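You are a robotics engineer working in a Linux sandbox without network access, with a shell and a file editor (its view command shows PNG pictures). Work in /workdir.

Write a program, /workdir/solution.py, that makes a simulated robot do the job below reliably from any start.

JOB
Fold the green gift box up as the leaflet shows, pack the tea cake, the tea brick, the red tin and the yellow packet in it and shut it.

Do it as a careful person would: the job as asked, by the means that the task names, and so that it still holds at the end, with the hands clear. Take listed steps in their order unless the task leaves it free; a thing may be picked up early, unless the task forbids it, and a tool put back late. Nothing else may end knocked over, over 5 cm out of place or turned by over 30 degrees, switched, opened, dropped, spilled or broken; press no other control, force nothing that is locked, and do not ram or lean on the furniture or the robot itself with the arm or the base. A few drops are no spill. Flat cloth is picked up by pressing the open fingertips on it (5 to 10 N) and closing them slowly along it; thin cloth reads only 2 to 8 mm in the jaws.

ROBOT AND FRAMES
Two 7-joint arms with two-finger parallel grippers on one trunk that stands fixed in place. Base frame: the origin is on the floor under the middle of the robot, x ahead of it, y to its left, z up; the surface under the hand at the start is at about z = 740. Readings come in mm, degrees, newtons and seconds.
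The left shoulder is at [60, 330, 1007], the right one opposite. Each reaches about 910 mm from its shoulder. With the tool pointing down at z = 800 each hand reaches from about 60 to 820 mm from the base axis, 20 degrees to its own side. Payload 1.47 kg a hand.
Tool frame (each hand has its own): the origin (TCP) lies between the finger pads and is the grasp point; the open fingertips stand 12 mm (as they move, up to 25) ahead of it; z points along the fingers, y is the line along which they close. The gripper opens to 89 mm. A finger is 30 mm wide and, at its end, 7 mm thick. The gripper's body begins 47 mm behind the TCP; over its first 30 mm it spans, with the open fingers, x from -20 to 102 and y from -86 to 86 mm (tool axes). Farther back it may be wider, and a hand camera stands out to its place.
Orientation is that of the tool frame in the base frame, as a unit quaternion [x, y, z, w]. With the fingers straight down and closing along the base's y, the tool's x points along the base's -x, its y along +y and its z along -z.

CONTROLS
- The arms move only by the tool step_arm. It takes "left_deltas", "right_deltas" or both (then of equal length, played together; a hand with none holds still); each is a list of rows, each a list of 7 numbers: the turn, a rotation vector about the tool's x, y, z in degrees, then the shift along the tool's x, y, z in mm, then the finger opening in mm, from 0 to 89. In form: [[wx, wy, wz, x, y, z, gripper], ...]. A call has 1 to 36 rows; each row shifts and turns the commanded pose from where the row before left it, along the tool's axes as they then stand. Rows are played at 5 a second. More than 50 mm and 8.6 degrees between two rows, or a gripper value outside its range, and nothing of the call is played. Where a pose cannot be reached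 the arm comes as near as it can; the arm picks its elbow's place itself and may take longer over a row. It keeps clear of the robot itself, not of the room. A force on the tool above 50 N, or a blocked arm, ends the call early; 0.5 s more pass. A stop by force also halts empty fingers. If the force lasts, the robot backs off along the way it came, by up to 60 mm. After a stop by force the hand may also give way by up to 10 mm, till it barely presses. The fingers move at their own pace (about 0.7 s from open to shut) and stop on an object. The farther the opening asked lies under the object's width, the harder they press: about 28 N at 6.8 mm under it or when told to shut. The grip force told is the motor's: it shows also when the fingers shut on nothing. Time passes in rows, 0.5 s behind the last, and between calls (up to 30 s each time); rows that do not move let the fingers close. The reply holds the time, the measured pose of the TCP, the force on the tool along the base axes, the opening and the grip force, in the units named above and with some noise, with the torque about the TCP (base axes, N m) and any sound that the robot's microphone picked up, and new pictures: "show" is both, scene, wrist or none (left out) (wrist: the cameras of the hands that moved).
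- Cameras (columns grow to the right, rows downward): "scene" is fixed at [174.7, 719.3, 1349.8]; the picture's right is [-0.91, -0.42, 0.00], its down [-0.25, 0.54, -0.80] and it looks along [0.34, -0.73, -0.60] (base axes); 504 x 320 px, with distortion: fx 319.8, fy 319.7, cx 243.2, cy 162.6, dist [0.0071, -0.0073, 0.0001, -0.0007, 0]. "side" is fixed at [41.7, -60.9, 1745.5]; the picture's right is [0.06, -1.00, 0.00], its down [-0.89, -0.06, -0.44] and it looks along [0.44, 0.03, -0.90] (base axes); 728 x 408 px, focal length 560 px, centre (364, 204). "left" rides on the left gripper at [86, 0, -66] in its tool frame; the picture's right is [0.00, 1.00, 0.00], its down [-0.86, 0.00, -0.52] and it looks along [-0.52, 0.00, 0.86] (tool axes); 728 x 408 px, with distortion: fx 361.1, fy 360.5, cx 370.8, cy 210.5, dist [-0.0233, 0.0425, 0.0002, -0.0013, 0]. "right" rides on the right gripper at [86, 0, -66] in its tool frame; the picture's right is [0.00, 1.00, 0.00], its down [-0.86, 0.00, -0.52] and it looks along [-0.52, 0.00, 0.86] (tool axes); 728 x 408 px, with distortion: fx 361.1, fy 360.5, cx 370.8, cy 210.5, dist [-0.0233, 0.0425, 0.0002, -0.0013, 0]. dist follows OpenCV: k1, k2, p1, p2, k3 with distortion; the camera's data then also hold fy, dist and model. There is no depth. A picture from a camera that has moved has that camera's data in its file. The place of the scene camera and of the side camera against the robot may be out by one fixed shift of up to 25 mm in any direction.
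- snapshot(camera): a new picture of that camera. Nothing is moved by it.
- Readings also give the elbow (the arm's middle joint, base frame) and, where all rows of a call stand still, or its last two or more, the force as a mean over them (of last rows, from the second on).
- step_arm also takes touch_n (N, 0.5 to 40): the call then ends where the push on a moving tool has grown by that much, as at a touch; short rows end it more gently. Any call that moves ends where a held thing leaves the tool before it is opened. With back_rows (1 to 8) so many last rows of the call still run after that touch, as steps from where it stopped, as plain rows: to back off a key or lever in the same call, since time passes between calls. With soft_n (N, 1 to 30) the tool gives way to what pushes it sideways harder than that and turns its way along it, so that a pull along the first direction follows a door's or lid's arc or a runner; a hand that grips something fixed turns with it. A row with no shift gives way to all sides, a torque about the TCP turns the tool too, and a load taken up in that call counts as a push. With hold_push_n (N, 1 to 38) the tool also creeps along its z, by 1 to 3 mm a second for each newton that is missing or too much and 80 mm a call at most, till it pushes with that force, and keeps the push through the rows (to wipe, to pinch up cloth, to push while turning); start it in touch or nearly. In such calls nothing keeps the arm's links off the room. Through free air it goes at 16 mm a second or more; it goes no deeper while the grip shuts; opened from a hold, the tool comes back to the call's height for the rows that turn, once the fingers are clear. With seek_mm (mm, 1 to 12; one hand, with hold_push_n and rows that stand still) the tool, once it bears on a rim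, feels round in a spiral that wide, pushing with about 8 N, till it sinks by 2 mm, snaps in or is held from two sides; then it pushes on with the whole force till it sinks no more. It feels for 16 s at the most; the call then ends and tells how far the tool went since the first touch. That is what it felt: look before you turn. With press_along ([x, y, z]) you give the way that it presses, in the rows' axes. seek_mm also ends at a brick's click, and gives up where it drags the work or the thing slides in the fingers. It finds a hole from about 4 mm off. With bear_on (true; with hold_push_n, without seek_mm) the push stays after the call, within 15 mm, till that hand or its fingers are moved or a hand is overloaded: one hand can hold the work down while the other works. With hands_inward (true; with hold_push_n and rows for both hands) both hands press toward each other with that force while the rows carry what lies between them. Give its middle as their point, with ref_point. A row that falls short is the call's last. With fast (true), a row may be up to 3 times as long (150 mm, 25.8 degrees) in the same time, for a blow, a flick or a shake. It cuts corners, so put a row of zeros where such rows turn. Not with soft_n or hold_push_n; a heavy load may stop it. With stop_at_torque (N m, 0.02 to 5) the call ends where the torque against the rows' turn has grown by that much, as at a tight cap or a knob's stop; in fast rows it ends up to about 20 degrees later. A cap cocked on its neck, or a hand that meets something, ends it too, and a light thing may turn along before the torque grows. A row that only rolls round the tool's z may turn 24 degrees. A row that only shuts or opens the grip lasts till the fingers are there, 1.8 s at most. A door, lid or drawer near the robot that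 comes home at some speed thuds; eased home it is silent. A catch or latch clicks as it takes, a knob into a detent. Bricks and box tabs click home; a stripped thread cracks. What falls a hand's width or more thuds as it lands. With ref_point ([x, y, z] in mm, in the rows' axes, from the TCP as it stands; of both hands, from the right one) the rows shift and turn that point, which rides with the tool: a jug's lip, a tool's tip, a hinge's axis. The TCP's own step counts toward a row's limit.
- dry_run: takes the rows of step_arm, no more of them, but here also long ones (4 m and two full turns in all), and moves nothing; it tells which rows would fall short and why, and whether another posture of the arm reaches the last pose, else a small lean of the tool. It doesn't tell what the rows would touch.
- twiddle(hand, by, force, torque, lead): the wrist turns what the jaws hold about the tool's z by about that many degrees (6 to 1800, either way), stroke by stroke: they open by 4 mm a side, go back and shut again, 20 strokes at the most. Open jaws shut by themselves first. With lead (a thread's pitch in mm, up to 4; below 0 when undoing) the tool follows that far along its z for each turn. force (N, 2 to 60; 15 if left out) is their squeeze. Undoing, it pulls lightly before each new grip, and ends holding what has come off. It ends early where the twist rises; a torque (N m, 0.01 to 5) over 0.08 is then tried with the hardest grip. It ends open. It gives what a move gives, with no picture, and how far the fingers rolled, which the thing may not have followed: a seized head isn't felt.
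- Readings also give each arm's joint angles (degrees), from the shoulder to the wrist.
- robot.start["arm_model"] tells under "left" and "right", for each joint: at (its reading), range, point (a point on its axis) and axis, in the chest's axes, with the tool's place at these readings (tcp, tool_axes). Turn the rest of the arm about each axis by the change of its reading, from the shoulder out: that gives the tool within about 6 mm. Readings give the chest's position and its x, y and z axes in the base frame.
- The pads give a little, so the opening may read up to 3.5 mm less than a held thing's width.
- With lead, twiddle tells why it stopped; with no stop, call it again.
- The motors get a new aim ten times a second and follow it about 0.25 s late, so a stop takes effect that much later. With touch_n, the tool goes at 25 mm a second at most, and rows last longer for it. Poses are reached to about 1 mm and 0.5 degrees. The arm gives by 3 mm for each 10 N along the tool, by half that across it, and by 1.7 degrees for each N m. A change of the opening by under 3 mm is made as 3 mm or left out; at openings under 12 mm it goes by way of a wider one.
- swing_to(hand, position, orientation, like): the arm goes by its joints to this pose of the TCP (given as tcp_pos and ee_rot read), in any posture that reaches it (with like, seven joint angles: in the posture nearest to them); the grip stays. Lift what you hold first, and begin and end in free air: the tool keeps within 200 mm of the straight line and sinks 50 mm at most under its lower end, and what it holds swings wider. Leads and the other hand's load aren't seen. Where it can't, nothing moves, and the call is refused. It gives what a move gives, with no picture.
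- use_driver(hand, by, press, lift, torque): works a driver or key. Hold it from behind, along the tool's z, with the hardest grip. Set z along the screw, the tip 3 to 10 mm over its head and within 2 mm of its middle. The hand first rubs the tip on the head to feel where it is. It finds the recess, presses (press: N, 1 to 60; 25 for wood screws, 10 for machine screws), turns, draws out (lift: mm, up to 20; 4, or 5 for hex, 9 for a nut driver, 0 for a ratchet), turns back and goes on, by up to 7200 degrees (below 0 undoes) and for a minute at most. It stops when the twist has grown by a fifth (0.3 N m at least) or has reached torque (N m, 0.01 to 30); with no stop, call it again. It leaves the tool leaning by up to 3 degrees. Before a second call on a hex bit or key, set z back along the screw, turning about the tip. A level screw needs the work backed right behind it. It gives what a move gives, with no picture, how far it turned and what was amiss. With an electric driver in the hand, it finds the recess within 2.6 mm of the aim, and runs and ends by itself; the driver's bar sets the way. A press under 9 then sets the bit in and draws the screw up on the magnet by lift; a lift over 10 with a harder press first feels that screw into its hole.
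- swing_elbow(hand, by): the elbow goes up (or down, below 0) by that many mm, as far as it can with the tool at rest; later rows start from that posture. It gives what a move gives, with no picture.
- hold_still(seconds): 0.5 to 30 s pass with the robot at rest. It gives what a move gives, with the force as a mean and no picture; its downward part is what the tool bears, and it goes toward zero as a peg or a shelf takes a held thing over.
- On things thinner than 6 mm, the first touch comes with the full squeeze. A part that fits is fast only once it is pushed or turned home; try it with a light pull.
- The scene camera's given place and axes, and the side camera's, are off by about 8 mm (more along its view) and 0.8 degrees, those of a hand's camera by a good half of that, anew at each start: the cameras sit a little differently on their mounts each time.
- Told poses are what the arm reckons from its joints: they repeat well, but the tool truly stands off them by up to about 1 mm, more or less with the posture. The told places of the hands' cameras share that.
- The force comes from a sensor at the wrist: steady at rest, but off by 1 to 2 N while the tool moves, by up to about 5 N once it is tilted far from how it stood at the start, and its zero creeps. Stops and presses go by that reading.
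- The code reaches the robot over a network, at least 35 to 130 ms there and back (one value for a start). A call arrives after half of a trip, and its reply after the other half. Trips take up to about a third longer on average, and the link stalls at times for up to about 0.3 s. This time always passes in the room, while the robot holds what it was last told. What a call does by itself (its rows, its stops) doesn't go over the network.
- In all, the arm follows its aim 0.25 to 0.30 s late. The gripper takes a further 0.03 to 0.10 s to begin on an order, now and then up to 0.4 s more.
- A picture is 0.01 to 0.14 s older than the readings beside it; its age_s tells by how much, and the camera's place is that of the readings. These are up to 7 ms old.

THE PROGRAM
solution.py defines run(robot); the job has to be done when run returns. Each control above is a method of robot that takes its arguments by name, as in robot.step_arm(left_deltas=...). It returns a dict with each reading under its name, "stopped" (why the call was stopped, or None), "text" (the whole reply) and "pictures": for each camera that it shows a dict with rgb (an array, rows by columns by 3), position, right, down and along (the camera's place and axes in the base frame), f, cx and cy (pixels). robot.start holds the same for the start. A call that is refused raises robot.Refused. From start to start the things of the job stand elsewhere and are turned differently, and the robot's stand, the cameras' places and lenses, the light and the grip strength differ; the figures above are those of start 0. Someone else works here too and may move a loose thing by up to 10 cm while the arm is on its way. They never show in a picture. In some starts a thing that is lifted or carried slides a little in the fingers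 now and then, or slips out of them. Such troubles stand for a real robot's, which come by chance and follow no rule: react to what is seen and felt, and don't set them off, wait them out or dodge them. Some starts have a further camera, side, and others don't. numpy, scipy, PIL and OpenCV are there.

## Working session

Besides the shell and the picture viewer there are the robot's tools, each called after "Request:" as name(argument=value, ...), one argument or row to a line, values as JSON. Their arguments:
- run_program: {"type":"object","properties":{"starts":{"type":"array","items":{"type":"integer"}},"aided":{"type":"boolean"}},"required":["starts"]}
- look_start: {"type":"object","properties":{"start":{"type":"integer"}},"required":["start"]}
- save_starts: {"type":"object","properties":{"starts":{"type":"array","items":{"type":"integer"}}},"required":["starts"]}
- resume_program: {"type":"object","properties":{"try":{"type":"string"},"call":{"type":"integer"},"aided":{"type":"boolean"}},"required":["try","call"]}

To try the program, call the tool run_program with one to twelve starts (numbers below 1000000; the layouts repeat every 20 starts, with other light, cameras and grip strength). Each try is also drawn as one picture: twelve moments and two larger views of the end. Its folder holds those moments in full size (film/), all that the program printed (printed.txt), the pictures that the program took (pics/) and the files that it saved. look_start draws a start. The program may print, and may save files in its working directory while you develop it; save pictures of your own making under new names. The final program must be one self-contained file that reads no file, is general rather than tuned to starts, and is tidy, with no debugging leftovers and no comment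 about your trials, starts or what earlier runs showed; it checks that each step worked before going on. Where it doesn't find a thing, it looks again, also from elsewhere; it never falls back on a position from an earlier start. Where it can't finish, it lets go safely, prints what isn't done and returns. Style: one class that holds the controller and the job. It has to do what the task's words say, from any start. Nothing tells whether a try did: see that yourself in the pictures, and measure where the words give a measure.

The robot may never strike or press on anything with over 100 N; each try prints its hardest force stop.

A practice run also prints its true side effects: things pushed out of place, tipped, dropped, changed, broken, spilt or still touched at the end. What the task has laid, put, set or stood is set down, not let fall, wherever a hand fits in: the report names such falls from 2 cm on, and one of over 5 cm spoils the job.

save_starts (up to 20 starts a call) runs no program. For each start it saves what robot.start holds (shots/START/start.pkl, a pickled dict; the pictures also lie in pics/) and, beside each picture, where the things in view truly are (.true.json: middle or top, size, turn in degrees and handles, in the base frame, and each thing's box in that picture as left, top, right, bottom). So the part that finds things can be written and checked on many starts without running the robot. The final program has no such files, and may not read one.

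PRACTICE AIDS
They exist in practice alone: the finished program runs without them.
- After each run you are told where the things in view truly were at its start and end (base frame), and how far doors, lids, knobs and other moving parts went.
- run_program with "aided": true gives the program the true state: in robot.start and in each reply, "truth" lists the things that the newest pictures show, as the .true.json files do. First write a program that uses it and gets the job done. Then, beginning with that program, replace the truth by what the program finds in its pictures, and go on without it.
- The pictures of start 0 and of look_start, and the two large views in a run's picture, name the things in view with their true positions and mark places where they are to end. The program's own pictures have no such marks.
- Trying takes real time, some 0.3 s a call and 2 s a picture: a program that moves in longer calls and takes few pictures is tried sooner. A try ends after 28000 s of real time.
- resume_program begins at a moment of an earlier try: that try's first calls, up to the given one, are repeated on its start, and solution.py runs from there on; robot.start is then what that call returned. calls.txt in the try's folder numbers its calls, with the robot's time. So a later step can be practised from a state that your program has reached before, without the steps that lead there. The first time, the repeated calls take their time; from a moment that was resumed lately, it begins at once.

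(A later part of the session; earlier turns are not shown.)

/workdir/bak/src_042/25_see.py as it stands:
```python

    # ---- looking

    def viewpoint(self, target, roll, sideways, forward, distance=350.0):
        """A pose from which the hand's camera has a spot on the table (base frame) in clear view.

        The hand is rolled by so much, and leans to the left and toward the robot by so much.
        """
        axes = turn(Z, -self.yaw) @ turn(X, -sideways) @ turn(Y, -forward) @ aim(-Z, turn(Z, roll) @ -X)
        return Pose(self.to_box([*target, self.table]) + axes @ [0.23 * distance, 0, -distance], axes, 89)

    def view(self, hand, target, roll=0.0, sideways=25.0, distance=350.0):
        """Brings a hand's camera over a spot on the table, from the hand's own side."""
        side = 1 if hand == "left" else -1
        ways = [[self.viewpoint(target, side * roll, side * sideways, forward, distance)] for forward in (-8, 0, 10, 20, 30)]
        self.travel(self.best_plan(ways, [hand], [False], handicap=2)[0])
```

```bash
cd /workdir && ls && wc -l src/*.py && cat mk.sh && cat w/full.py && cat src/00_head.py src/05_dev.py src/10_const.py
```

```text
__pycache__
bak
mk.sh
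pics
runs
shots
solution.py
src
start0
w
   62 src/00_head.py
   22 src/05_dev.py
   15 src/10_const.py
  111 src/12_model.py
  330 src/20_arm.py
  128 src/24_vision.py
  121 src/25_see.py
  101 src/28_hold.py
  136 src/30_fold.py
   70 src/40_pack.py
   63 src/50_shut.py
   37 src/60_job.py
   16 src/90_dev.py
 1212 total
cd /workdir; cat src/[0-9]*.py "$@" > solution.py; python3 -m py_compile solution.py

class Tap:
    def __init__(s,r): s.r=r; s.job=None
    def __getattr__(s,n): return getattr(s.r,n)
    def snapshot(s,camera):
        o=s.r.snapshot(camera=camera); truth(s.job,o); return o
def run(robot):
    t=Tap(robot); b=t.job=GiftBoxJob(t); truth(b,robot.start)
    try: b.work()
    except Failure as e: print('FAILED',e)
    log('end t=%.0f cpu=%.0f'%(b.state['time_s'],time.process_time()))
"""Folds the green gift box, packs the four teas in it and shuts it.

Box frame: origin on the table under the middle of the box's floor, y toward the lid, z up.
Lengths are in mm, angles in degrees, forces in N.
"""
import re
from collections import namedtuple
from itertools import product

import cv2
import numpy as np
from scipy.spatial.distance import cdist
from scipy.spatial.transform import Rotation

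X, Y, Z = np.eye(3)
HANDS = ("left", "right")
OTHER = {"left": "right", "right": "left"}

# A way point: the place of the fingertips' middle, the tool's axes and the opening.
Pose = namedtuple("Pose", "tip axes gap")
# How an arm can work through way points: the first of them, their widest opening and the joint angles above and at them.
Plan = namedtuple("Plan", "merit hand flipped start gap trail")


class Failure(Exception):
    """A step that could not be done."""


def sind(angle):
    return np.sin(np.radians(angle))


def cosd(angle):
    return np.cos(np.radians(angle))


def unit(vector):
    return np.asarray(vector, float) / np.linalg.norm(vector)


def turn(axis, angle):
    return Rotation.from_rotvec(unit(axis) * np.radians(angle)).as_matrix()


def wrap(angle, period=360):
    return (angle + period / 2) % period - period / 2


def aim(along, camera_side):
    """Tool axes with the fingers along one direction and the camera toward another."""
    z = unit(along)
    x = unit(camera_side - z * (camera_side @ z))
    return np.column_stack([x, np.cross(z, x), z])


def tip_lead(gap):
    """How far the fingertips stand ahead of the TCP at an opening."""
    return float(np.interp(gap, [0, 15, 30, 50, 70, 89], [24.1, 24.8, 24.6, 22.6, 18.6, 12.2]))


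# A panel on a level crease: a point on the crease, the way it points while flat and its length.
Flap = namedtuple("Flap", "name crease out length")
import pickle, time
ARM={'left': {'at': [39.02, -17.59, -15.07, 122.69, -4.7, 74.37, -154.1], 'range': [[-175.0, 175.0], [-116.0, 118.0], [-175.0, 175.0], [-3.0, 181.0], [-175.0, 175.0], [-95.0, 178.0], [-175.0, 175.0]], 'point': [[60.0, 330.0, 0.0], [60.0, 330.0, 0.0], [-8.8, 385.8, 279.3], [37.3, 365.9, 294.6], [355.6, 218.5, 276.8], [355.6, 218.5, 276.8], [424.0, 185.4, 179.8]], 'axis': [[0.0, 0.0, -1.0], [0.6296, 0.7769, 0.0], [0.2348, -0.1903, -0.9532], [0.4154, 0.9062, -0.0786], [-0.8664, 0.4205, 0.2692], [0.4367, 0.8996, 0.0003], [-0.0003, -0.0002, 1.0]], 'slides': [False, False, False, False, False, False, False], 'tcp': [424.0, 185.4, 30.0], 'tool_axes': [[-1.0, -0.0001, -0.0003], [-0.0001, 1.0, 0.0002], [0.0003, 0.0002, -1.0]]}, 'right': {'at': [85.84, -22.77, -51.11, 115.88, -17.88, 79.39, -139.61], 'range': [[-175.0, 175.0], [-116.0, 118.0], [-175.0, 175.0], [-3.0, 181.0], [-175.0, 175.0], [-95.0, 178.0], [-175.0, 175.0]], 'point': [[60.0, -330.0, 0.0], [60.0, -330.0, 0.0], [51.8, -443.1, 270.2], [94.7, -415.8, 282.9], [376.8, -206.9, 292.5], [376.8, -206.9, 292.5], [434.8, -157.6, 195.5]], 'axis': [[0.0, 0.0, 1.0], [-0.9974, 0.0726, 0.0], [-0.0281, -0.3861, 0.922], [-0.5741, 0.7614, 0.3013], [0.7486, 0.6371, -0.1838], [-0.6482, 0.7615, -0.0005], [0.0006, -0.0002, -1.0]], 'slides': [False, False, False, False, False, False, False], 'tcp': [434.8, -157.7, 45.7], 'tool_axes': [[-1.0, -0.0004, -0.0006], [-0.0004, 1.0, -0.0002], [0.0006, -0.0002, -1.0]]}}
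np.set_printoptions(precision=1,suppress=True,linewidth=200)
def log(*a,**k): print(*a,**k)
DEEP=True
SH={'front wall':'front','wall top':'top','inner wall':'inner','back wall':'back','lid':'lid','lid flap':'tuck','right lid wing':'right wing','left lid wing':'left wing',**{n:n for n in ('right front ear','left front ear','right back ear','left back ear','right side','left side')}}
def truth(job,o,setbox=False):
    a={}
    for t in o.get('truth',[]):
        n=t['name'].replace('green gift box ','')
        if n in SH: a[SH[n]]=t['now']
        elif n=='green gift box':
            a['box']=(*t['centre'],t['yaw'],t['tilt'])
            if setbox: job.expect({'x':t['centre'][0],'y':t['centre'][1],'yaw':t['yaw']})
        elif 'centre' in t: job.__dict__.setdefault('tr',{})[n]=t
    job.__dict__.setdefault('ang',{}).update(a); return a
def see(job,msg='',cams=('side',),setbox=False,quiet=False):
    a={}
    for c in cams: a.update(truth(job,job.robot.snapshot(camera=c if c in job.robot.start.get('pictures',{}) else 'scene'),setbox))
    if not quiet: print('SEE',msg,' '.join(f'{k}={v}' for k,v in sorted(a.items()) if k=='box' or abs(v)>.9))
    return a

# Balls that cover a hand, its camera and its wrist: x, y, z in the tool frame and the radius.
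HAND_BALLS = [(0, -22, -78, 35), (0, 22, -78, 35), (0, 0, -115, 44), (-40, 0, -105, 27), (95, 0, -82, 26),
              (62, 0, -118, 16), (0, 0, -155, 44), (0, 0, -195, 48), (0, 0, -245, 54)]
LEAFLET_WIDTH, LEAFLET_HEIGHT, LEAFLET_LEAN = 420.0, 265.0, 28.0

CARD, WALL, LID = 3.0, 50.0, 153.0
OVERFOLD = 135.0  # A crease keeps a little over half of the angle that it was bent to.
SIDES = [Flap("right side", np.array([86.5, 0, 1.5]), X, 47.5), Flap("left side", np.array([-86.5, 0, 1.5]), -X, 47.5)]
WINGS = [Flap("right wing", np.array([82, 219, 1.5]), X, 39), Flap("left wing", np.array([-82, 219, 1.5]), -X, 39)]
FRONT = Flap("front", np.array([0, -81.6, 1.5]), -Y, 100)
INNER = Flap("inner", np.array([0, -135, 2]), -Y, 46.5)
TUCK = Flap("tuck", np.array([0, 281.5, 1.5]), Y, 40)
# How far each crease has to stay bent for the next steps to work.
LEAST_FOLD = {"right side": 66, "left side": 66, "right back ear": 85, "left back ear": 85, "right front ear": 72, "left front ear": 72,
              "front": 82, "right wing": 72, "left wing": 72, "tuck": 72, "back": 82, "lid": 82}
```

```bash
cd /workdir && cat src/12_model.py src/20_arm.py
```

```text
def mirrored(half):
    """The outline of a panel that is symmetric in x, from its right half."""
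    return half + [(-x, y) for x, y in half[::-1]]


def both_sides(name, parent, outline):
    return {"right " + name: (parent.format("right"), outline),
            "left " + name: (parent.format("left"), [(-x, y) for x, y in outline[::-1]])}


# The flat blank: each panel's parent and outline. Its crease runs from the first corner to the last, the panel to the right.
PANELS = {"floor": (None, mirrored([(86.5, -81.6), (86.5, 81.6)])),
          "front": ("floor", mirrored([(-89, -81.6), (-89, -128.7)])),
          "top": ("front", mirrored([(-85, -128.7), (-84.5, -135.4)])),
          "inner": ("top", mirrored([(-84.5, -135.4), (-81.5, -181.5), (-66, -181.5), (-63, -184.5), (-33, -184.5), (-30, -181.5)])),
          "back": ("floor", mirrored([(87.3, 81.6), (87.3, 128.5)])),
          "lid": ("back", mirrored([(83, 128.5), (83, 281.5)])),
          "tuck": ("lid", mirrored([(78, 281.5), (66, 322)])),
          **both_sides("side", "floor", [(86.5, -78.2), (134.2, -78.2), (134.2, 78.2), (86.5, 78.2)]),
          **both_sides("front ear", "{} side", [(90.5, -78.2), (90.5, -138.8), (122.3, -138.8), (132.4, -119.5), (132.4, -78.2)]),
          **both_sides("back ear", "{} side", [(132.4, 78.2), (132.4, 112.5), (122.5, 132.8), (90.5, 132.8), (90.5, 78.2)]),
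          **both_sides("wing", "lid", [(82, 135.8), (91, 137.5), (105, 149.5), (113.5, 162), (121.5, 178.5), (121.5, 261.2), (82, 276.5)])}
WOOD = np.array([160, 115, 62])  # Pictures are balanced so that the table has this colour.

# A hand camera's picture, free of distortion: its colours, where they are not hidden, and the camera's lens, place and axes.
Sight = namedtuple("Sight", "hand rgb clear lens place axes")
# Where a pattern matches best (base frame), and how well on a scale up to 1.
Match = namedtuple("Match", "score spot heading")


def ramp(value, low, high):
    return np.clip((value - low) / (high - low), 0, 1)


def shares(rgb):
    return np.moveaxis(rgb / (rgb.sum(axis=-1, keepdims=True) + 10), -1, 0)


def greenness(rgb):
    red, green, _ = shares(rgb)
    return ramp(green - red, -0.095, 0.08)


def redness(rgb):
    red, green, blue = shares(rgb)
    return ramp(red - 2 * green + blue, 0, 0.08)


def yellowness(rgb):
    _, green, blue = shares(rgb)
    return ramp(green - blue, 0.18, 0.22) * (1 - greenness(rgb))


def whiteness(rgb):
    return ramp(shares(rgb)[2], 0.22, 0.25) * ramp(greenness(rgb), 0.9, 0.6) * (1 - redness(rgb)) * ramp(rgb[..., 1], 70, 100)


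def woodness(rgb):
    return ramp(np.abs(shares(rgb) - shares(WOOD)[:, None, None]).max(axis=0), 0.055, 0.035)


def ink(rgb):
    """Dark marks on a ground of the table's colour."""
    ground = cv2.morphologyEx(rgb, cv2.MORPH_CLOSE, np.ones((13, 13)))
    return ramp(1 - rgb[..., 0] / (ground[..., 0] + 1), 0.06, 0.35) * cv2.erode(woodness(ground), np.ones((5, 5)))


def spans(x, y, length, width, grown=0.0):
    return (np.abs(x) < length / 2 + grown) & (np.abs(y) < width / 2 + grown)


# Patterns tell, at places in a thing's own frame, where a colour should be and where it should not.

def blank_pattern(x, y):
    inside = spans(x, y + 3, 268, 272) | spans(x, y - 218, 242, 100) | spans(x, y - 50, 166, 466) | spans(x, y - 300, 144, 42)
    return inside, spans(x, y - 68, 268, 506, 25) & ~inside


def leaflet_pattern(x, y):
    """The white margin along the leaflet's foot; x points to its back."""
    inside = spans(x - 10, y, 20, LEAFLET_WIDTH)
    return inside, spans(x + 5, y, 50, LEAFLET_WIDTH + 120) & ~inside


def edge_pattern(x, y):
    """The table's front edge."""
    return spans(x - 12, y, 24, 1000), spans(x + 12, y, 24, 1000)


def rim_pattern(tea):
    def pattern(x, y):
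        beyond = np.maximum(np.abs(x) - tea.length / 2, np.abs(y) - tea.width / 2) if tea.symmetry else np.hypot(x, y) - tea.width / 2
        return np.abs(beyond + 3.5) < 3.5, np.abs(beyond - 3.5) < 3.5
    return pattern


def brick_pattern(x, y):
    """The brick has the table's colour: what shows there are its emblem, its lettering and its shaded rim."""
    marks = (np.hypot(x / 8, (y - 4) / 4.5) < 1) | spans(x, y + 9.5, 36, 5) | (spans(x, y, 58, 42, 1.5) & ~spans(x, y, 58, 42))
    return marks, spans(x, y, 58, 42) & ~marks


# A tea: its size (the width goes between the fingers), by what turn it is the same (0: any), its place in the box, its colour.
Tea = namedtuple("Tea", "name width length height symmetry place colour")
TEAS = [Tea("tea cake", 56, 56, 20, 0, (-36, -27), whiteness), Tea("tea brick", 42, 58, 19, 180, (38, -26), woodness),
        Tea("red tin", 53, 53, 21, 0, (36, 36), redness), Tea("yellow packet", 50, 50, 21, 90, (-37, 36), yellowness)]

OVERVIEWS = [(420, 270), (600, 380), (330, 440)]
PLACE_DOUBT = {"x": 100, "y": 100, "yaw": 20}
MOUNT_DOUBT = dict(enumerate([5, 5, 7, 0.5, 0.5, 0.5]))
class GiftBoxJob:
    """The controller of both arms and the job."""

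    def __init__(self, robot):
        self.robot = robot
        self.state = robot.start
        self.table = 740.0
        self.origin, self.yaw = np.zeros(2), 0.0
        self.folds = {name: 0.0 for name in PANELS if name != "floor"}
        self.leaflet, self.table_edge, self.teas = None, 0.0, {}
        self.tints, self.mounts = {}, {hand: np.zeros(6) for hand in HANDS}
        self.chain = {hand: self.read_chain(hand) for hand in HANDS}
        self.gap = {hand: float(np.clip(self.state[hand + "_gripper_width"], 0, 89)) for hand in HANDS}
        self.aimed = {hand: self.measured(hand) for hand in HANDS}
        self.flipped = {hand: False for hand in HANDS}
        self.zero = {hand: np.zeros(3) for hand in HANDS}
        self.corners = np.zeros((1, 3))

    # ---- readings and frames

    def measured(self, hand):
        return (np.array(self.state[hand + "_tcp_pos"], float),
                Rotation.from_quat(self.state[hand + "_ee_rot"]).as_matrix())

    def joints(self, hand):
        return np.array(self.state[hand + "_joint angles"], float)

    def width(self, hand):
        return self.state[hand + "_gripper_width"]

    def force(self, hand):
        """The force on the tool along the box's axes."""
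        return turn(Z, -self.yaw) @ (np.array(self.state[hand + "_ft_force"]) - self.zero[hand])

    def to_base(self, points):
        return np.asarray(points, float) @ turn(Z, self.yaw).T + [*self.origin, self.table]

    def to_box(self, points):
        return (np.asarray(points, float) - [*self.origin, self.table]) @ turn(Z, self.yaw)

    def tcp_of(self, pose, flipped):
        axes = turn(Z, self.yaw) @ pose.axes * ([-1, -1, 1] if flipped else 1)
        return self.to_base(pose.tip) - axes[:, 2] * tip_lead(pose.gap), axes, pose.gap

    def pose(self, hand, aimed=True):
        """The commanded or the measured pose of a hand in the box frame."""
        tcp, axes = self.aimed[hand] if aimed else self.measured(hand)
        tip = self.to_box(tcp + axes[:, 2] * tip_lead(self.gap[hand]))
        return Pose(tip, turn(Z, -self.yaw) @ axes * ([-1, -1, 1] if self.flipped[hand] else 1), self.gap[hand])

    # ---- arm model

    def read_chain(self, hand):
        model = self.state["arm_model"][hand] if "arm_model" in self.state else ARM[hand]
        chest, place = np.array(self.state["chest axes"]).T, np.array(self.state["chest position"])
        axes = np.array([unit(chest @ axis) for axis in model["axis"]])
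        return {"at": np.array(model["at"]), "range": np.array(model["range"]), "axes": axes,
                "cross": np.array([np.cross(np.eye(3), axis) for axis in axes]),
                "points": np.array(model["point"]) @ chest.T + place,
                "tcp": chest @ model["tcp"] + place, "tool": chest @ np.array(model["tool_axes"]).T}

    def forward(self, hand, joints):
        """For rows of joint angles: the TCP, the tool's axes and each joint's point and axis."""
        chain, count = self.chain[hand], len(joints)
        turned, shift = np.tile(np.eye(3), (count, 1, 1)), np.zeros((count, 3))
        angles = np.radians(joints - chain["at"])[:, :, None, None]
        steps = np.eye(3) + np.sin(angles) * chain["cross"] + (1 - np.cos(angles)) * (chain["cross"] @ chain["cross"])
        points, axes = np.empty((count, 7, 3)), np.empty((count, 7, 3))
        for i in range(7):
            points[:, i], axes[:, i] = turned @ chain["points"][i] + shift, turned @ chain["axes"][i]
            turned = turned @ steps[:, i]
            shift = points[:, i] - turned @ chain["points"][i]
        return turned @ chain["tcp"] + shift, turned @ chain["tool"], points, axes

    def solve(self, hand, joints, tcp, axes, rounds=3):
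        """Moves rows of joint angles the shortest way to a pose, as the robot does; also gives what is left over."""
        for _ in range(rounds):
            at, tool, points, hinges = self.forward(hand, joints)
            error = np.hstack([(tcp - at) / 300, Rotation.from_matrix(axes @ tool.transpose(0, 2, 1)).as_rotvec()])
            jacobian = np.concatenate([np.cross(hinges, at[:, None] - points) / 300, hinges], axis=2)
            step = jacobian @ np.linalg.solve(jacobian.transpose(0, 2, 1) @ jacobian + 1e-4 * np.eye(6), error[..., None])
            step = np.degrees(step[..., 0])
            joints = joints + step / np.maximum(1, np.abs(step).max(axis=1, keepdims=True) / 20)
        return joints, 300 * np.abs(error).max(axis=1)

    def follow(self, hand, joints, track):
        """The joint angles along a track (steps, candidates, 7) and each candidate's room to its limits in degrees."""
        trail, room = [joints], np.full(len(joints), 90.0)
        low, high = self.chain[hand]["range"].T
        for tcp, axes, _ in track:
            joints, miss = self.solve(hand, joints, tcp, axes)
            room = np.min([room, (joints - low).min(axis=1), (high - joints).min(axis=1), joints[:, 3] - 25,
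                           45 - np.abs(joints - trail[-1]).max(axis=1), np.where(miss < 3, 90, -miss)], axis=0)
            trail.append(joints)
        return np.array(trail[1:]), room

    def give(self, hand, force):
        """How far beyond a thing the hand has to aim to push it with this force (box frame)."""
        tcp, _, points, hinges = self.forward(hand, self.joints(hand)[None])
        levers = np.cross(hinges[0, :4], tcp[0] - points[0, :4]) @ turn(Z, self.yaw)
        return (0.21 * np.eye(3) + 1.08e-6 * levers.T @ levers) @ force

    def spheres(self, hand, joints, gap):
        """Balls that cover the hand and the arm, for rows of joint angles: their middles and radii."""
        tcp, tool, points, _ = self.forward(hand, joints)
        balls = np.array(HAND_BALLS + [ball for side in (-1, 1) for ball in (
            (0, side * (gap / 2 + 3), 5, 17), (0, side * (gap / 2 + 8), -22, 18), (0, side * (40 + gap / 3), -46 - gap / 5, 17))])
        on_hand = tcp[:, None] + balls[:, :3] @ tool.transpose(0, 2, 1)
        share = np.linspace(0, 1, 7)[:, None]
        forearm = points[:, None, 5] + share * (points[:, None, 3] - points[:, None, 5])
        upper = points[:, None, 3] + share[1:6] * (points[:, None, 1] - points[:, None, 3])
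        return np.concatenate([on_hand, forearm, upper], axis=1), np.r_[balls[:, 3], 56, 60, [66] * 10]

    def clearance(self, hand, joints, gap):
        """For rows of joint angles: the least distance to the leaflet, and of the hand's body to the table, the box and the teas."""
        middles, radii = self.spheres(hand, joints, gap)
        body, bulk = middles[:, radii > 20], radii[radii > 20] - 10
        things = np.vstack([self.to_base(self.corners), *([*seen.spot, self.table + 28] for seen in self.teas.values())])
        return min((self.from_leaflet(middles) - radii).min(), (body[..., 2] - self.table - bulk).min(),
                   (np.linalg.norm(body[:, :8, None] - things, axis=3) - bulk[:8, None]).min())

    def apart(self, hand, joints, gap, other_joints=None, other_gap=None):
        """The least distance between the arms over rows of joint angles; the other arm stays put if none are given."""
        other = OTHER[hand]
        if other_joints is None:
            other_joints, other_gap = self.joints(other)[None], self.gap[other]
        (ours, radii), (theirs, their_radii) = self.spheres(hand, joints, gap), self.spheres(other, other_joints, other_gap)
        return (np.linalg.norm(ours[:, :, None] - theirs[:, None], axis=3) - radii[:, None] - their_radii).min()

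    def from_leaflet(self, points):
        """Distance of points (base frame) from the leaflet and its stand."""
        if self.leaflet is None:
            return np.full(points.shape[:-1], 1e3)
        local = (points - [*self.leaflet.spot, self.table]) @ turn(Z, self.leaflet.heading)
        outside = np.stack([local[..., 2] * sind(LEAFLET_LEAN) - local[..., 0] * cosd(LEAFLET_LEAN),
                            np.abs(local[..., 1]) - LEAFLET_WIDTH / 2, local[..., 2] - LEAFLET_HEIGHT], axis=-1)
        return np.linalg.norm(np.maximum(outside, 0), axis=-1) + np.minimum(outside.max(axis=-1), 0)

    # ---- motion

    @staticmethod
    def row_count(start, goal, step, swing):
        angle = np.degrees(Rotation.from_matrix(start[1].T @ goal[1]).magnitude())
        return int(max(np.linalg.norm(goal[0] - start[0]) / step, angle / swing)) + 1

    @staticmethod
    def between(start, goal, count):
        spin = Rotation.from_matrix(start[1].T @ goal[1]).as_rotvec()
        return [(start[0] + share * (goal[0] - start[0]), start[1] @ Rotation.from_rotvec(share * spin).as_matrix(), goal[2])
                for share in np.arange(1, count + 1) / count]

    def track(self, start, goals, step=45.0, swing=8.0):
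        """Cuts straight moves between TCP poses into rows of at most so many mm and degrees."""
        return [row for a, b in zip([start, *goals], goals) for row in self.between(a, b, self.row_count(a, b, step, swing))]

    def present(self, hand):
        return (*self.aimed[hand], self.gap[hand])

    def play(self, tracks, carrying=False, **options):
        """Plays equally long tracks of TCP poses for one hand or both; tells whether they ran to their end."""
        first, slips = 0, 0
        while first < max(map(len, tracks.values())):
            deltas = {}
            for hand, track in tracks.items():
                rows = deltas[hand + "_deltas"] = []
                for goal in track[first:first + 36]:
                    last = self.aimed[hand]
                    spin = Rotation.from_matrix(last[1].T @ goal[1]).as_rotvec(degrees=True)
                    shift = last[1].T @ (goal[0] - last[0])
                    spin, shift = spin / max(1, np.linalg.norm(spin) / 8.5), shift / max(1, np.linalg.norm(shift) / 49)
                    self.aimed[hand] = last[0] + last[1] @ shift, last[1] @ Rotation.from_rotvec(spin, degrees=True).as_matrix()
                    self.gap[hand] = float(np.clip(goal[2], 0, 89))
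                    rows.append([*map(float, spin), *map(float, shift), self.gap[hand]])
            self.state = self.robot.step_arm(**deltas, **options)
            stop = self.state["stopped"] or ""
            if not stop and "out of reach" not in self.state["text"]:
                first += 36
                continue
            self.aimed.update({hand: self.measured(hand) for hand in tracks})
            if "touch_n" not in options: log("CUT", [l[-110:] for l in self.state["text"].split("\n") if "out of reach" in l], self.state["stopped"]) #D
            # Card that a finger merely lets go of counts as a lost thing too, which is no reason to stop.
            row = re.search(r"row (\d+)", stop)
            if carrying or "left the tool" not in stop or slips > 5:
                return False
            first, slips = first + (max(int(row[1]) - 1, 0) if row else len(rows) - 1), slips + 1
        return True

    def move_both(self, ways, step=45.0, swing=8.0, **options):
        """Moves hands together through their way points in the box frame; tells whether they got to the last."""
        goals = {hand: [self.present(hand)] + [self.tcp_of(pose, self.flipped[hand]) for pose in way] for hand, way in ways.items()}
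        counts = np.max([[self.row_count(a, b, step, swing) for a, b in zip(poses, poses[1:])] for poses in goals.values()], axis=0)
        return self.play({hand: [row for a, b, count in zip(poses, poses[1:], counts) for row in self.between(a, b, count)]
                          for hand, poses in goals.items()}, **options)

    def move(self, hand, way, **options):
        return self.move_both({hand: way}, **options)

    def shift(self, hand, by, gap=None, **options):
        now = self.pose(hand)
        return self.move(hand, [Pose(now.tip + by, now.axes, now.gap if gap is None else gap)], **options)

    def rest(self, hand, rows=2):
        self.move(hand, [self.pose(hand)] * rows)

    # ---- getting from place to place

    def headroom(self):
        """The height at which the TCP passes over everything but the leaflet."""
        return self.table + max(150, self.corners[:, 2].max() + 60)

    def raised(self, pose):
        return (np.array([*pose[0][:2], max(pose[0][2], self.headroom())]), *pose[1:])

    def postures(self, hand, tcp, axes):
        """Joint angles that reach a pose, with the elbow from upright to well out."""
        reach = tcp - self.chain[hand]["points"][0]
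        bearing = np.degrees(np.arctan2(reach[1], reach[0])) * (1 if hand == "right" else -1)
        seeds = np.array([[bearing + out, lift, -out, 120, wrist, 60, 0]
                          for out, lift, wrist in ((0, 5, 0), (65, -20, -20), (75, -50, -50))], float)
        _, tool, _, hinges = self.forward(hand, seeds)
        seeds[:, 6] = np.degrees(np.arctan2((np.cross(tool[:, :, 0], axes[:, 0]) * hinges[:, 6]).sum(axis=1), tool[:, :, 0] @ axes[:, 0]))
        joints, miss = self.solve(hand, seeds, tcp, axes, 20)
        joints[:, 6] = wrap(joints[:, 6])
        return joints[miss < 3]

    def plans(self, hand, way, flips=(False, True)):
        """The postures in which an arm can work through way points, best first."""
        found, gap = [], max(pose.gap for pose in way)
        for flipped in flips:
            goals = [self.tcp_of(pose, flipped) for pose in way]
            goals.insert(0, self.raised(goals[0]))
            seeds = self.postures(hand, *goals[0][:2])
            if len(seeds):
                trails, room = self.follow(hand, seeds, self.track(goals[0], goals))
                marks = np.cumsum([self.row_count(a, b, 45, 8) for a, b in zip([goals[0], *goals], goals)]) - 1
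                for i, joints in enumerate(seeds):
                    merit = min(room[i], self.clearance(hand, trails[:, i], gap), 25) - np.abs(joints - self.joints(hand)).max() / 80
                    found.append(Plan(merit, hand, flipped, way[0], gap, trails[marks, i]))
        return sorted(found, key=lambda plan: -plan.merit)

    def best_plan(self, ways, hands=HANDS, flips=(False, True), handicap=0):
        """The best plan for any of these hands and ways, and which way it is for; later ways may bear a handicap."""
        found = [(plan, index) for index, way in enumerate(ways) for hand in hands for plan in self.plans(hand, way, flips)[:1]]
        plan, index = max(found, key=lambda entry: entry[0].merit - handicap * entry[1], default=(None, 0))
        if plan is None or plan.merit < -6:
            raise Failure("no arm reaches the place for the next step")
        log("plan", plan.hand, "%.0f" % plan.merit, plan.flipped, index) #D
        return plan, index

    def best_pair(self, choices):
        """The best plans for both hands to work together, and their ways.

        A choice holds ways for one hand and ways for the other, each under a label; earlier ones are preferred.
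        """
        found = []
        for (rank, (first_ways, second_ways)), hand in product(enumerate(choices), HANDS):
            if any(entry[0] > 22 - 3 * rank for entry in found):
                break
            firsts, seconds = ([(plan, index, label) for index, (label, way) in enumerate(ways) for plan in self.plans(arm, way)[:4]
                                if plan.merit > -10] for arm, ways in ((hand, first_ways), (OTHER[hand], second_ways)))
            for (first, i, first_label), (second, j, second_label) in product(firsts, seconds):
                trail = first.trail if len(first.trail) == len(second.trail) else first.trail[-1:]
                apart = self.apart(hand, trail, first.gap, second.trail, second.gap)
                merit = min(first.merit, second.merit, apart - 5) + (first.merit + second.merit + min(apart, 80)) / 20
                found.append((merit - i - j - 3 * rank, (first, second), (first_label, second_label), (round(apart), rank, i, j)))
        merit, plans, labels, info = max(found, key=lambda entry: entry[0], default=(-99, None, None, 0))
        log("pair %.0f" % merit, plans and (plans[0].hand, round(plans[0].merit), round(plans[1].merit), *info)) #D
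        if merit < -12:
            raise Failure("the arms don't reach the places for the next step together")
        return plans, labels

    @staticmethod
    def resting(roll, outward=0):
        """Joint angles that hold a hand high up at its own side."""
        return np.array([-10 - outward, -20, 0, 130, 0, 70, roll], float)

    def room_along(self, hand, stops, gap):
        """The least distance to anything while an arm swings through these postures."""
        trail = np.vstack([np.linspace(a, b, 14) for a, b in zip([self.joints(hand), *stops], stops)])[2:-1]
        middles, radii = self.spheres(hand, trail, gap)
        above = (middles[:, :, 2] - radii).min() - (self.headroom() - 85)
        return min(self.clearance(hand, trail, gap), self.apart(hand, trail, gap) - 10, above)

    def rise(self, hand):
        if self.aimed[hand][0][2] < self.headroom() - 5:
            self.play({hand: self.track(self.present(hand), [self.raised(self.present(hand))])})

    def travel(self, plan, alone=True):
        """Goes over the top to where a plan begins; a hand that works alone sends the other out of its way."""
        hand, goal = plan.hand, plan.trail[0]
        self.rise(hand)
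        direct = np.vstack([np.linspace(self.joints(hand), goal, 10), plan.trail])
        if alone and self.apart(hand, direct, max(plan.gap, self.gap[hand])) < 30:
            self.park(OTHER[hand], plan)
        before, after = self.resting(self.joints(hand)[6]), self.resting(goal[6])
        higher = [self.solve(hand, joints[None], at[0] + 110 * Z, axes[0], 8)[0][0] for joints in (self.joints(hand), goal)
                  for at, axes, _, _ in [self.forward(hand, joints[None])]]
        routes = [[], higher[1:], higher, [before], [after], [before, after], [after, higher[1]], [higher[0], before, after, higher[1]]]
        for stop in max(routes, key=lambda stops: min(self.room_along(hand, stops + [goal], self.gap[hand]), 25) - 2 * len(stops)):
            self.swing(hand, stop)
        self.swing(hand, goal, self.raised(self.tcp_of(plan.start, plan.flipped)))
        self.flipped[hand] = plan.flipped
        if not self.move(hand, [plan.start] * 4):
            raise Failure(f"the {hand} hand was stopped on its way")
        log("arrived", hand, self.measured(hand)[0] - self.aimed[hand][0]) if np.linalg.norm(self.measured(hand)[0] - self.aimed[hand][0]) > 1.5 else 0 #D
        log("posture", hand, self.joints(hand) - plan.trail[1]) if np.abs(self.joints(hand) - plan.trail[1]).max() > 10 else 0 #D
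        self.zero[hand], self.aimed[hand] = np.array(self.state[hand + "_ft_force"]), self.measured(hand)
        return hand

    def swing(self, hand, joints, target=None):
        """Takes an arm by its joints to a posture; if that is refused, the hand goes there in a straight line."""
        tcp, axes = target[:2] if target else (part[0] for part in self.forward(hand, joints[None])[:2])
        if np.abs(joints - self.joints(hand)).max() < 3:
            return
        try:
            self.state = self.robot.swing_to(hand=hand, position=tcp.tolist(), like=joints.tolist(),
                                             orientation=Rotation.from_matrix(axes).as_quat().tolist())
        except self.robot.Refused as refusal:
            log("swing refused", str(refusal)[:150]) #D
            self.play({hand: self.track(self.present(hand), [(tcp, axes, self.gap[hand])])})
        self.aimed[hand] = self.measured(hand)

    def park(self, hand, plan=None):
        """Takes a hand out of the way to its own side, farther out if the other hand's plan needs it."""
        self.rise(hand)
        for outward in (0, 20, 40):
            joints = self.resting(self.joints(hand)[6], outward)
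            if plan is None or self.apart(hand, joints[None], self.gap[hand], plan.trail, plan.gap) > 40:
                break
        self.swing(hand, joints)
```

```bash
cd /workdir && cat src/24_vision.py src/25_see.py
```

```text
    # ---- pictures

    def sight(self, hand):
        """Takes a picture with a hand's camera."""
        picture = self.robot.snapshot(camera=hand)["pictures"][hand]
        lens = np.array([[picture["f"], 0, picture["cx"]], [0, picture.get("fy", picture["f"]), picture["cy"]], [0, 0, 1]])
        rgb = cv2.undistort(np.ascontiguousarray(picture["rgb"]), lens, np.array(picture.get("dist", [0] * 5), float)).astype(np.float32)
        if hand not in self.tints:
            lit = rgb[rgb.sum(axis=2) > 120]
            by_warmth = lit[np.argsort(lit[:, 0] / (lit[:, 1] + 1))]
            self.tints[hand] = (WOOD / np.median(by_warmth[len(lit) * 5 // 10:len(lit) * 9 // 10], axis=0)).astype(np.float32)
        rgb *= self.tints[hand]
        clear = cv2.erode((rgb.max(axis=2) > 45).astype(np.float32), np.ones((7, 7)), borderValue=0)
        sight = Sight(hand, rgb, clear, lens, np.array(picture["position"], float),
                      np.column_stack([picture["right"], picture["down"], picture["along"]]))
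        middles, radii = self.spheres(OTHER[hand], self.joints(OTHER[hand])[None], self.gap[OTHER[hand]])
        for point, radius in zip(self.in_camera(sight, middles[0]), radii):
            if point[2] > radius:
                cv2.circle(clear, np.round(self.pixels(sight, point)).astype(int).tolist(), int(1.2 * radius * lens[0, 0] / point[2]), 0, -1)
        return sight

    def in_camera(self, sight, points, mount=None):
        """Points of the base frame in a camera's frame; a mount is the camera's shift and turn from its told place."""
        mount = self.mounts[sight.hand] if mount is None else mount
        return ((points - sight.place) @ sight.axes - mount[:3]) @ Rotation.from_rotvec(mount[3:], degrees=True).as_matrix()

    @staticmethod
    def pixels(sight, points):
        return points[..., :2] / np.maximum(points[..., 2:], 1) * np.diag(sight.lens)[:2] + sight.lens[:2, 2]

    def search(self, sights, colour, pattern, size, height, headings, middle=(600, 0), extent=(450, 700), grain=2.0):
        """Looks for a pattern of a colour and a size, at a height over the table and within so far of a spot."""
        xs, ys = (np.arange(at - far, at + far, grain) for at, far in zip(middle, extent))
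        plane = np.stack(np.broadcast_arrays(xs[:, None], ys, self.table + height), axis=-1)
        amount, weight = 0, 1e-3
        for sight in sights:
            points = self.in_camera(sight, plane)
            where = self.pixels(sight, points).astype(np.float32)
            worth = cv2.remap(sight.clear, where, None, cv2.INTER_LINEAR) * (400 / np.maximum(points[..., 2], 100)) ** 4
            amount, weight = amount + worth * colour(cv2.remap(sight.rgb, where, None, cv2.INTER_LINEAR)), weight + worth
        amount, best = (amount / weight).astype(np.float32), Match(-1, None, 0)
        across = grain * np.arange(-int(size / grain), int(size / grain) + 1)
        for heading in headings:
            inside, outside = pattern(across[:, None] * cosd(heading) + across * sind(heading), across * cosd(heading) - across[:, None] * sind(heading))
            scores = cv2.filter2D(amount, -1, (inside / inside.sum() - outside / outside.sum()).astype(np.float32), borderType=cv2.BORDER_CONSTANT)
            i, j = np.unravel_index(scores.argmax(), scores.shape)
            if scores[i, j] > best.score:
                best = Match(float(scores[i, j]), np.array([xs[i], ys[j]]), float(heading))
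        return best

    @staticmethod
    def faces(folds):
        """Each panel's corners on its inner and its outer face (box frame), with the creases at these angles."""
        frames, faces = {"floor": (np.eye(3), np.zeros(3))}, []
        for name, (parent, outline) in PANELS.items():
            corners = np.c_[outline, np.full(len(outline), CARD / 2)]
            if parent:
                (axes, shift), bent = frames[parent], turn(corners[0] - corners[-1], folds[name])
                frames[name] = axes @ bent, shift + axes @ (corners[0] - bent @ corners[0])
            axes, shift = frames[name]
            faces.append(corners @ axes.T + shift + np.array([1, -1])[:, None, None] * CARD / 2 * axes[:, 2])
        return sorted(faces, key=lambda pair: pair[..., 2].mean())

    def drawn(self, sight, shrink, values):
        """How green each pixel of a shrunk picture would be; the card's cut edges are not green."""
        faces = self.faces(values)
        mount = np.array([values.get(i, known) for i, known in enumerate(self.mounts[sight.hand])])
        points = np.vstack([pair.reshape(-1, 3) for pair in faces]) @ turn(Z, values["yaw"]).T + [values["x"], values["y"], self.table]
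        points = self.in_camera(sight, points, mount)
        pixels = np.round(16 * np.clip((self.pixels(sight, points) + 0.5) * 3 / shrink - 0.5, -1e5, 1e5)).astype(np.int32)
        size = np.array(sight.clear.shape) // shrink
        image, first = np.zeros(3 * size, np.uint8), 0
        for pair in faces:
            inner, outer = slice(first, first + len(pair[0])), slice(first + len(pair[0]), first + 2 * len(pair[0]))
            first = outer.stop
            near, far = (inner, outer) if (points[outer][0] - points[inner][0]) @ points[inner][0] > 0 else (outer, inner)
            if pair[..., 2].max() > 2 * CARD:
                cv2.fillPoly(image, [pixels[far]], 0, shift=4)
            cv2.fillPoly(image, [pixels[near]], 255, shift=4)
        return cv2.resize(image, size[::-1].tolist(), interpolation=cv2.INTER_AREA).astype(np.float32) / 255

    def comparer(self, sights, shrink):
        """A function that tells, pixel by pixel, how the box as some values describe it differs from the shrunk pictures."""
        def shrunk(image):
            rows, columns = np.array(image.shape) // shrink
            return cv2.resize(image[:rows * shrink, :columns * shrink], (int(columns), int(rows)), interpolation=cv2.INTER_AREA)

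        seen = [(shrunk(greenness(sight.rgb) * sight.clear), shrunk(sight.clear)) for sight in sights]
        return lambda values: np.concatenate([cv2.GaussianBlur(self.drawn(sight, shrink, values) * clear - green, (0, 0), 1).ravel()
                                              for sight, (green, clear) in zip(sights, seen)])

    def belief(self):
        return {"x": self.origin[0], "y": self.origin[1], "yaw": self.yaw, **self.folds}

    def believe(self, values):
        self.origin, self.yaw = np.array([values["x"], values["y"]]), values["yaw"]
        self.folds = {name: values[name] for name in self.folds}
        self.corners = np.vstack([np.linspace(inner, np.roll(inner, 1, axis=0), 4, endpoint=False).reshape(-1, 3)
                                  for inner, _ in self.faces(self.folds)])

    def expect(self, folds):
        self.believe({**self.belief(), **folds})

    def fitted(self, sights, values, doubts, shrinks):
        """Adjusts the values that are in doubt (by so much each) till the box looks as in the pictures."""
        names, doubt = list(doubts), np.array(list(doubts.values()), float)
        nudge = np.array([{"x": 0.6, "y": 0.6, "yaw": 0.2, 0: 0.6, 1: 0.6, 2: 1, 3: 0.1, 4: 0.1, 5: 0.15}.get(name, 1.2) for name in names])
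        first = numbers = np.array([values[name] for name in names], float)
        for shrink in shrinks:
            compare = self.comparer(sights, shrink)

            def misses(numbers):
                return compare({**values, **dict(zip(names, numbers))})

            for _ in range(3 if shrink < 8 else 8):
                slopes = np.array([(misses(numbers + step) - misses(numbers - step)) / (2 * step.sum()) for step in np.diag(nudge * shrink)])
                change = np.linalg.solve(slopes @ slopes.T * shrink + np.diag(doubt ** -2),
                                         slopes @ misses(numbers) * shrink + (numbers - first) / doubt ** 2)
                numbers = numbers - change
                if np.abs(change / nudge).max() < 0.4 * shrink:
                    break
        return {**values, **dict(zip(names, numbers))}

    def misfit(self, sights, values):
        """The share of the box's picture, and of a margin round it, that is not as the values have it."""
        near = np.concatenate([cv2.dilate(self.drawn(sight, 2, values), np.ones((9, 9))).ravel() for sight in sights])
        return (self.comparer(sights, 2)(values) ** 2 * near).sum() / (near.sum() + 1)

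    # ---- looking

    def view(self, hand, target, roll=0.0, sideways=25.0, distance=350.0):
        """Brings a hand's camera over a spot on the table (base frame); the hand is rolled and leans to its own side."""
        side, ways = 1 if hand == "left" else -1, []
        for forward in (-8, 0, 10, 20, 30):
            axes = turn(Z, -self.yaw) @ turn(X, -side * sideways) @ turn(Y, -forward) @ aim(-Z, turn(Z, side * roll) @ -X)
            ways.append([Pose(self.to_box([*target, self.table]) + axes @ [0.23 * distance, 0, -distance], axes, 89)])
        self.travel(self.best_plan(ways, [hand], [False], handicap=2)[0])

    def overview(self, x, y):
        """Pictures from high over the table, so far ahead and so far to either side."""
        for hand, side in zip(HANDS, (1, -1)):
            self.view(hand, (x, side * y), 0, 0, 400)
        return [self.sight(hand) for hand in HANDS]

    def box_middle(self):
        return self.to_base((self.corners.min(axis=0) + self.corners.max(axis=0)) / 2)[:2]

    def box_sights(self, roll=0.0):
        for hand in HANDS:
            self.view(hand, self.box_middle(), roll)
        return [self.sight(hand) for hand in HANDS]

    def note_leaflet(self, sights):
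        seen = self.search(sights, whiteness, leaflet_pattern, 290, CARD, range(-40, 41, 2), (750, 0), (400, 600), 4)
        if seen.score > (0.7 if self.leaflet else 0.4):
            self.leaflet = seen

    def survey(self):
        """Finds the blank, the leaflet, the table's edge and height and the teas, and learns how the cameras sit."""
        for x, y in OVERVIEWS:
            sights = self.overview(x, y)
            blank = self.search(sights, greenness, blank_pattern, 380, CARD, range(0, 360, 5), grain=5)
            if blank.score < 0.5:
                continue
            self.expect({"x": blank.spot[0], "y": blank.spot[1], "yaw": blank.heading})
            for hand, roll in product(HANDS, (-70, 70)):
                self.view(hand, self.box_middle(), roll, 10)
                sights.append(self.sight(hand))
            self.note_leaflet(sights)
            self.feel_table()
            if self.calibrate(sights):
                self.note_leaflet(sights)
                self.table_edge = self.search(sights, woodness, edge_pattern, 510, 0, [0], (300, 0), (250, 500), 4).spot[0]
                for tea in TEAS:
                    self.spot_tea(tea, sights)
                log("survey", self.table, self.table_edge, self.leaflet, self.mounts) #D
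                return self.look()
        raise Failure("the flat gift box was not found")

    def feel_table(self):
        hand, over = self.stand_over(np.array([0, 0, CARD]))
        if self.move(hand, [over._replace(tip=over.tip - 55 * Z)], step=3, touch_n=4):
            raise Failure("the table was not felt")
        self.table += self.pose(hand, aimed=False).tip[2] - CARD - over.tip[2] + 33
        self.let_go(hand)

    def calibrate(self, sights):
        """Learns each camera's mount from its pictures of the flat blank; tells whether they all agree."""
        turned = self.to_base([0, 136, 0])
        for start in (self.belief(), {**self.belief(), "x": turned[0], "y": turned[1], "yaw": self.yaw + 180}):
            misfits = []
            for hand in HANDS:
                own = [sight for sight in sights if sight.hand == hand]
                start = self.fitted(own, {**start, **dict.fromkeys(MOUNT_DOUBT, 0)}, {**PLACE_DOUBT, **MOUNT_DOUBT}, (8, 4, 2, 1))
                self.mounts[hand] = np.array([start[i] for i in MOUNT_DOUBT])
                misfits.append(self.misfit(own, start))
            log("calibrate %.4f %.4f" % tuple(misfits)) #D
            if max(misfits) < 0.01:
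                self.believe(start)
                return True
        return False

    def look(self, *creases):
        """Measures where the box stands and how far its creases are bent; those named may be far from what is expected."""
        for roll in (0, 50, -40):
            sights = self.box_sights(roll)
            values = self.fitted(sights, self.belief(), PLACE_DOUBT, (8, 4))
            for _ in range(2):
                compare = self.comparer(sights, 2)
                for name in creases:
                    values[name] = min(range(0, 121, 5), key=lambda angle: (compare({**values, name: angle}) ** 2).sum()
                                       + abs(angle - self.folds[name]) / 40)
                values = self.fitted(sights, values, {**PLACE_DOUBT, **dict.fromkeys(creases, 10)}, (2,))
            values = self.fitted(sights, values, {**PLACE_DOUBT, **{name: 3 for name in self.folds if values[name] > 0}}, (1,))
            self.compare_truth("look", sights, values) #D
            if self.misfit(sights, values) < 0.04:
                self.believe(values)
                self.note_leaflet(sights)
                return sights
        raise Failure("the box can't be made out")

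    def confirm(self, hand):
        """Makes sure, from where a hand hovers, that the box still stands where it was seen."""
        sights = [self.sight(hand)]
        values = self.fitted(sights, self.belief(), {"x": 2, "y": 2, "yaw": 1}, (8, 4, 2))
        self.compare_truth("hover", sights, values) #D
        near = [*self.pose(hand).tip[:2], 0]
        shift = np.linalg.norm((turn(Z, values["yaw"]) @ near)[:2] + [values["x"], values["y"]] - self.to_base(near)[:2])
        if shift > 6 or self.misfit(sights, values) > 0.08:
            raise Failure("the box has moved")

    def spot_tea(self, tea, sights, middle=(600, 0), extent=(450, 700), grain=2.0):
        """Looks for a tea on the table or in the box and notes where it is; tells whether it was seen."""
        boxed = np.abs(self.to_box([*middle, 0])[:2]).max() < 85 and max(extent) < 100
        colour, pattern, least = (ink, brick_pattern, 0.22) if tea.colour is woodness and not boxed else (tea.colour, rim_pattern(tea), 0.4)
        headings = np.arange(0, 360 if colour is ink else tea.symmetry or 1, 4 * grain)
        seen = self.search(sights, colour, pattern, 48, tea.height + CARD * boxed, headings, middle, extent, grain)
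        self.compare_tea(tea, seen) #D
        if seen.score > least:
            self.teas[tea.name] = seen
        return seen.score > least

    def find_tea(self, tea):
        """Looks all over the table for a tea."""
        for x, y in OVERVIEWS:
            if self.spot_tea(tea, self.overview(x, y)):
                return
        raise Failure(f"the {tea.name} was not found")
```

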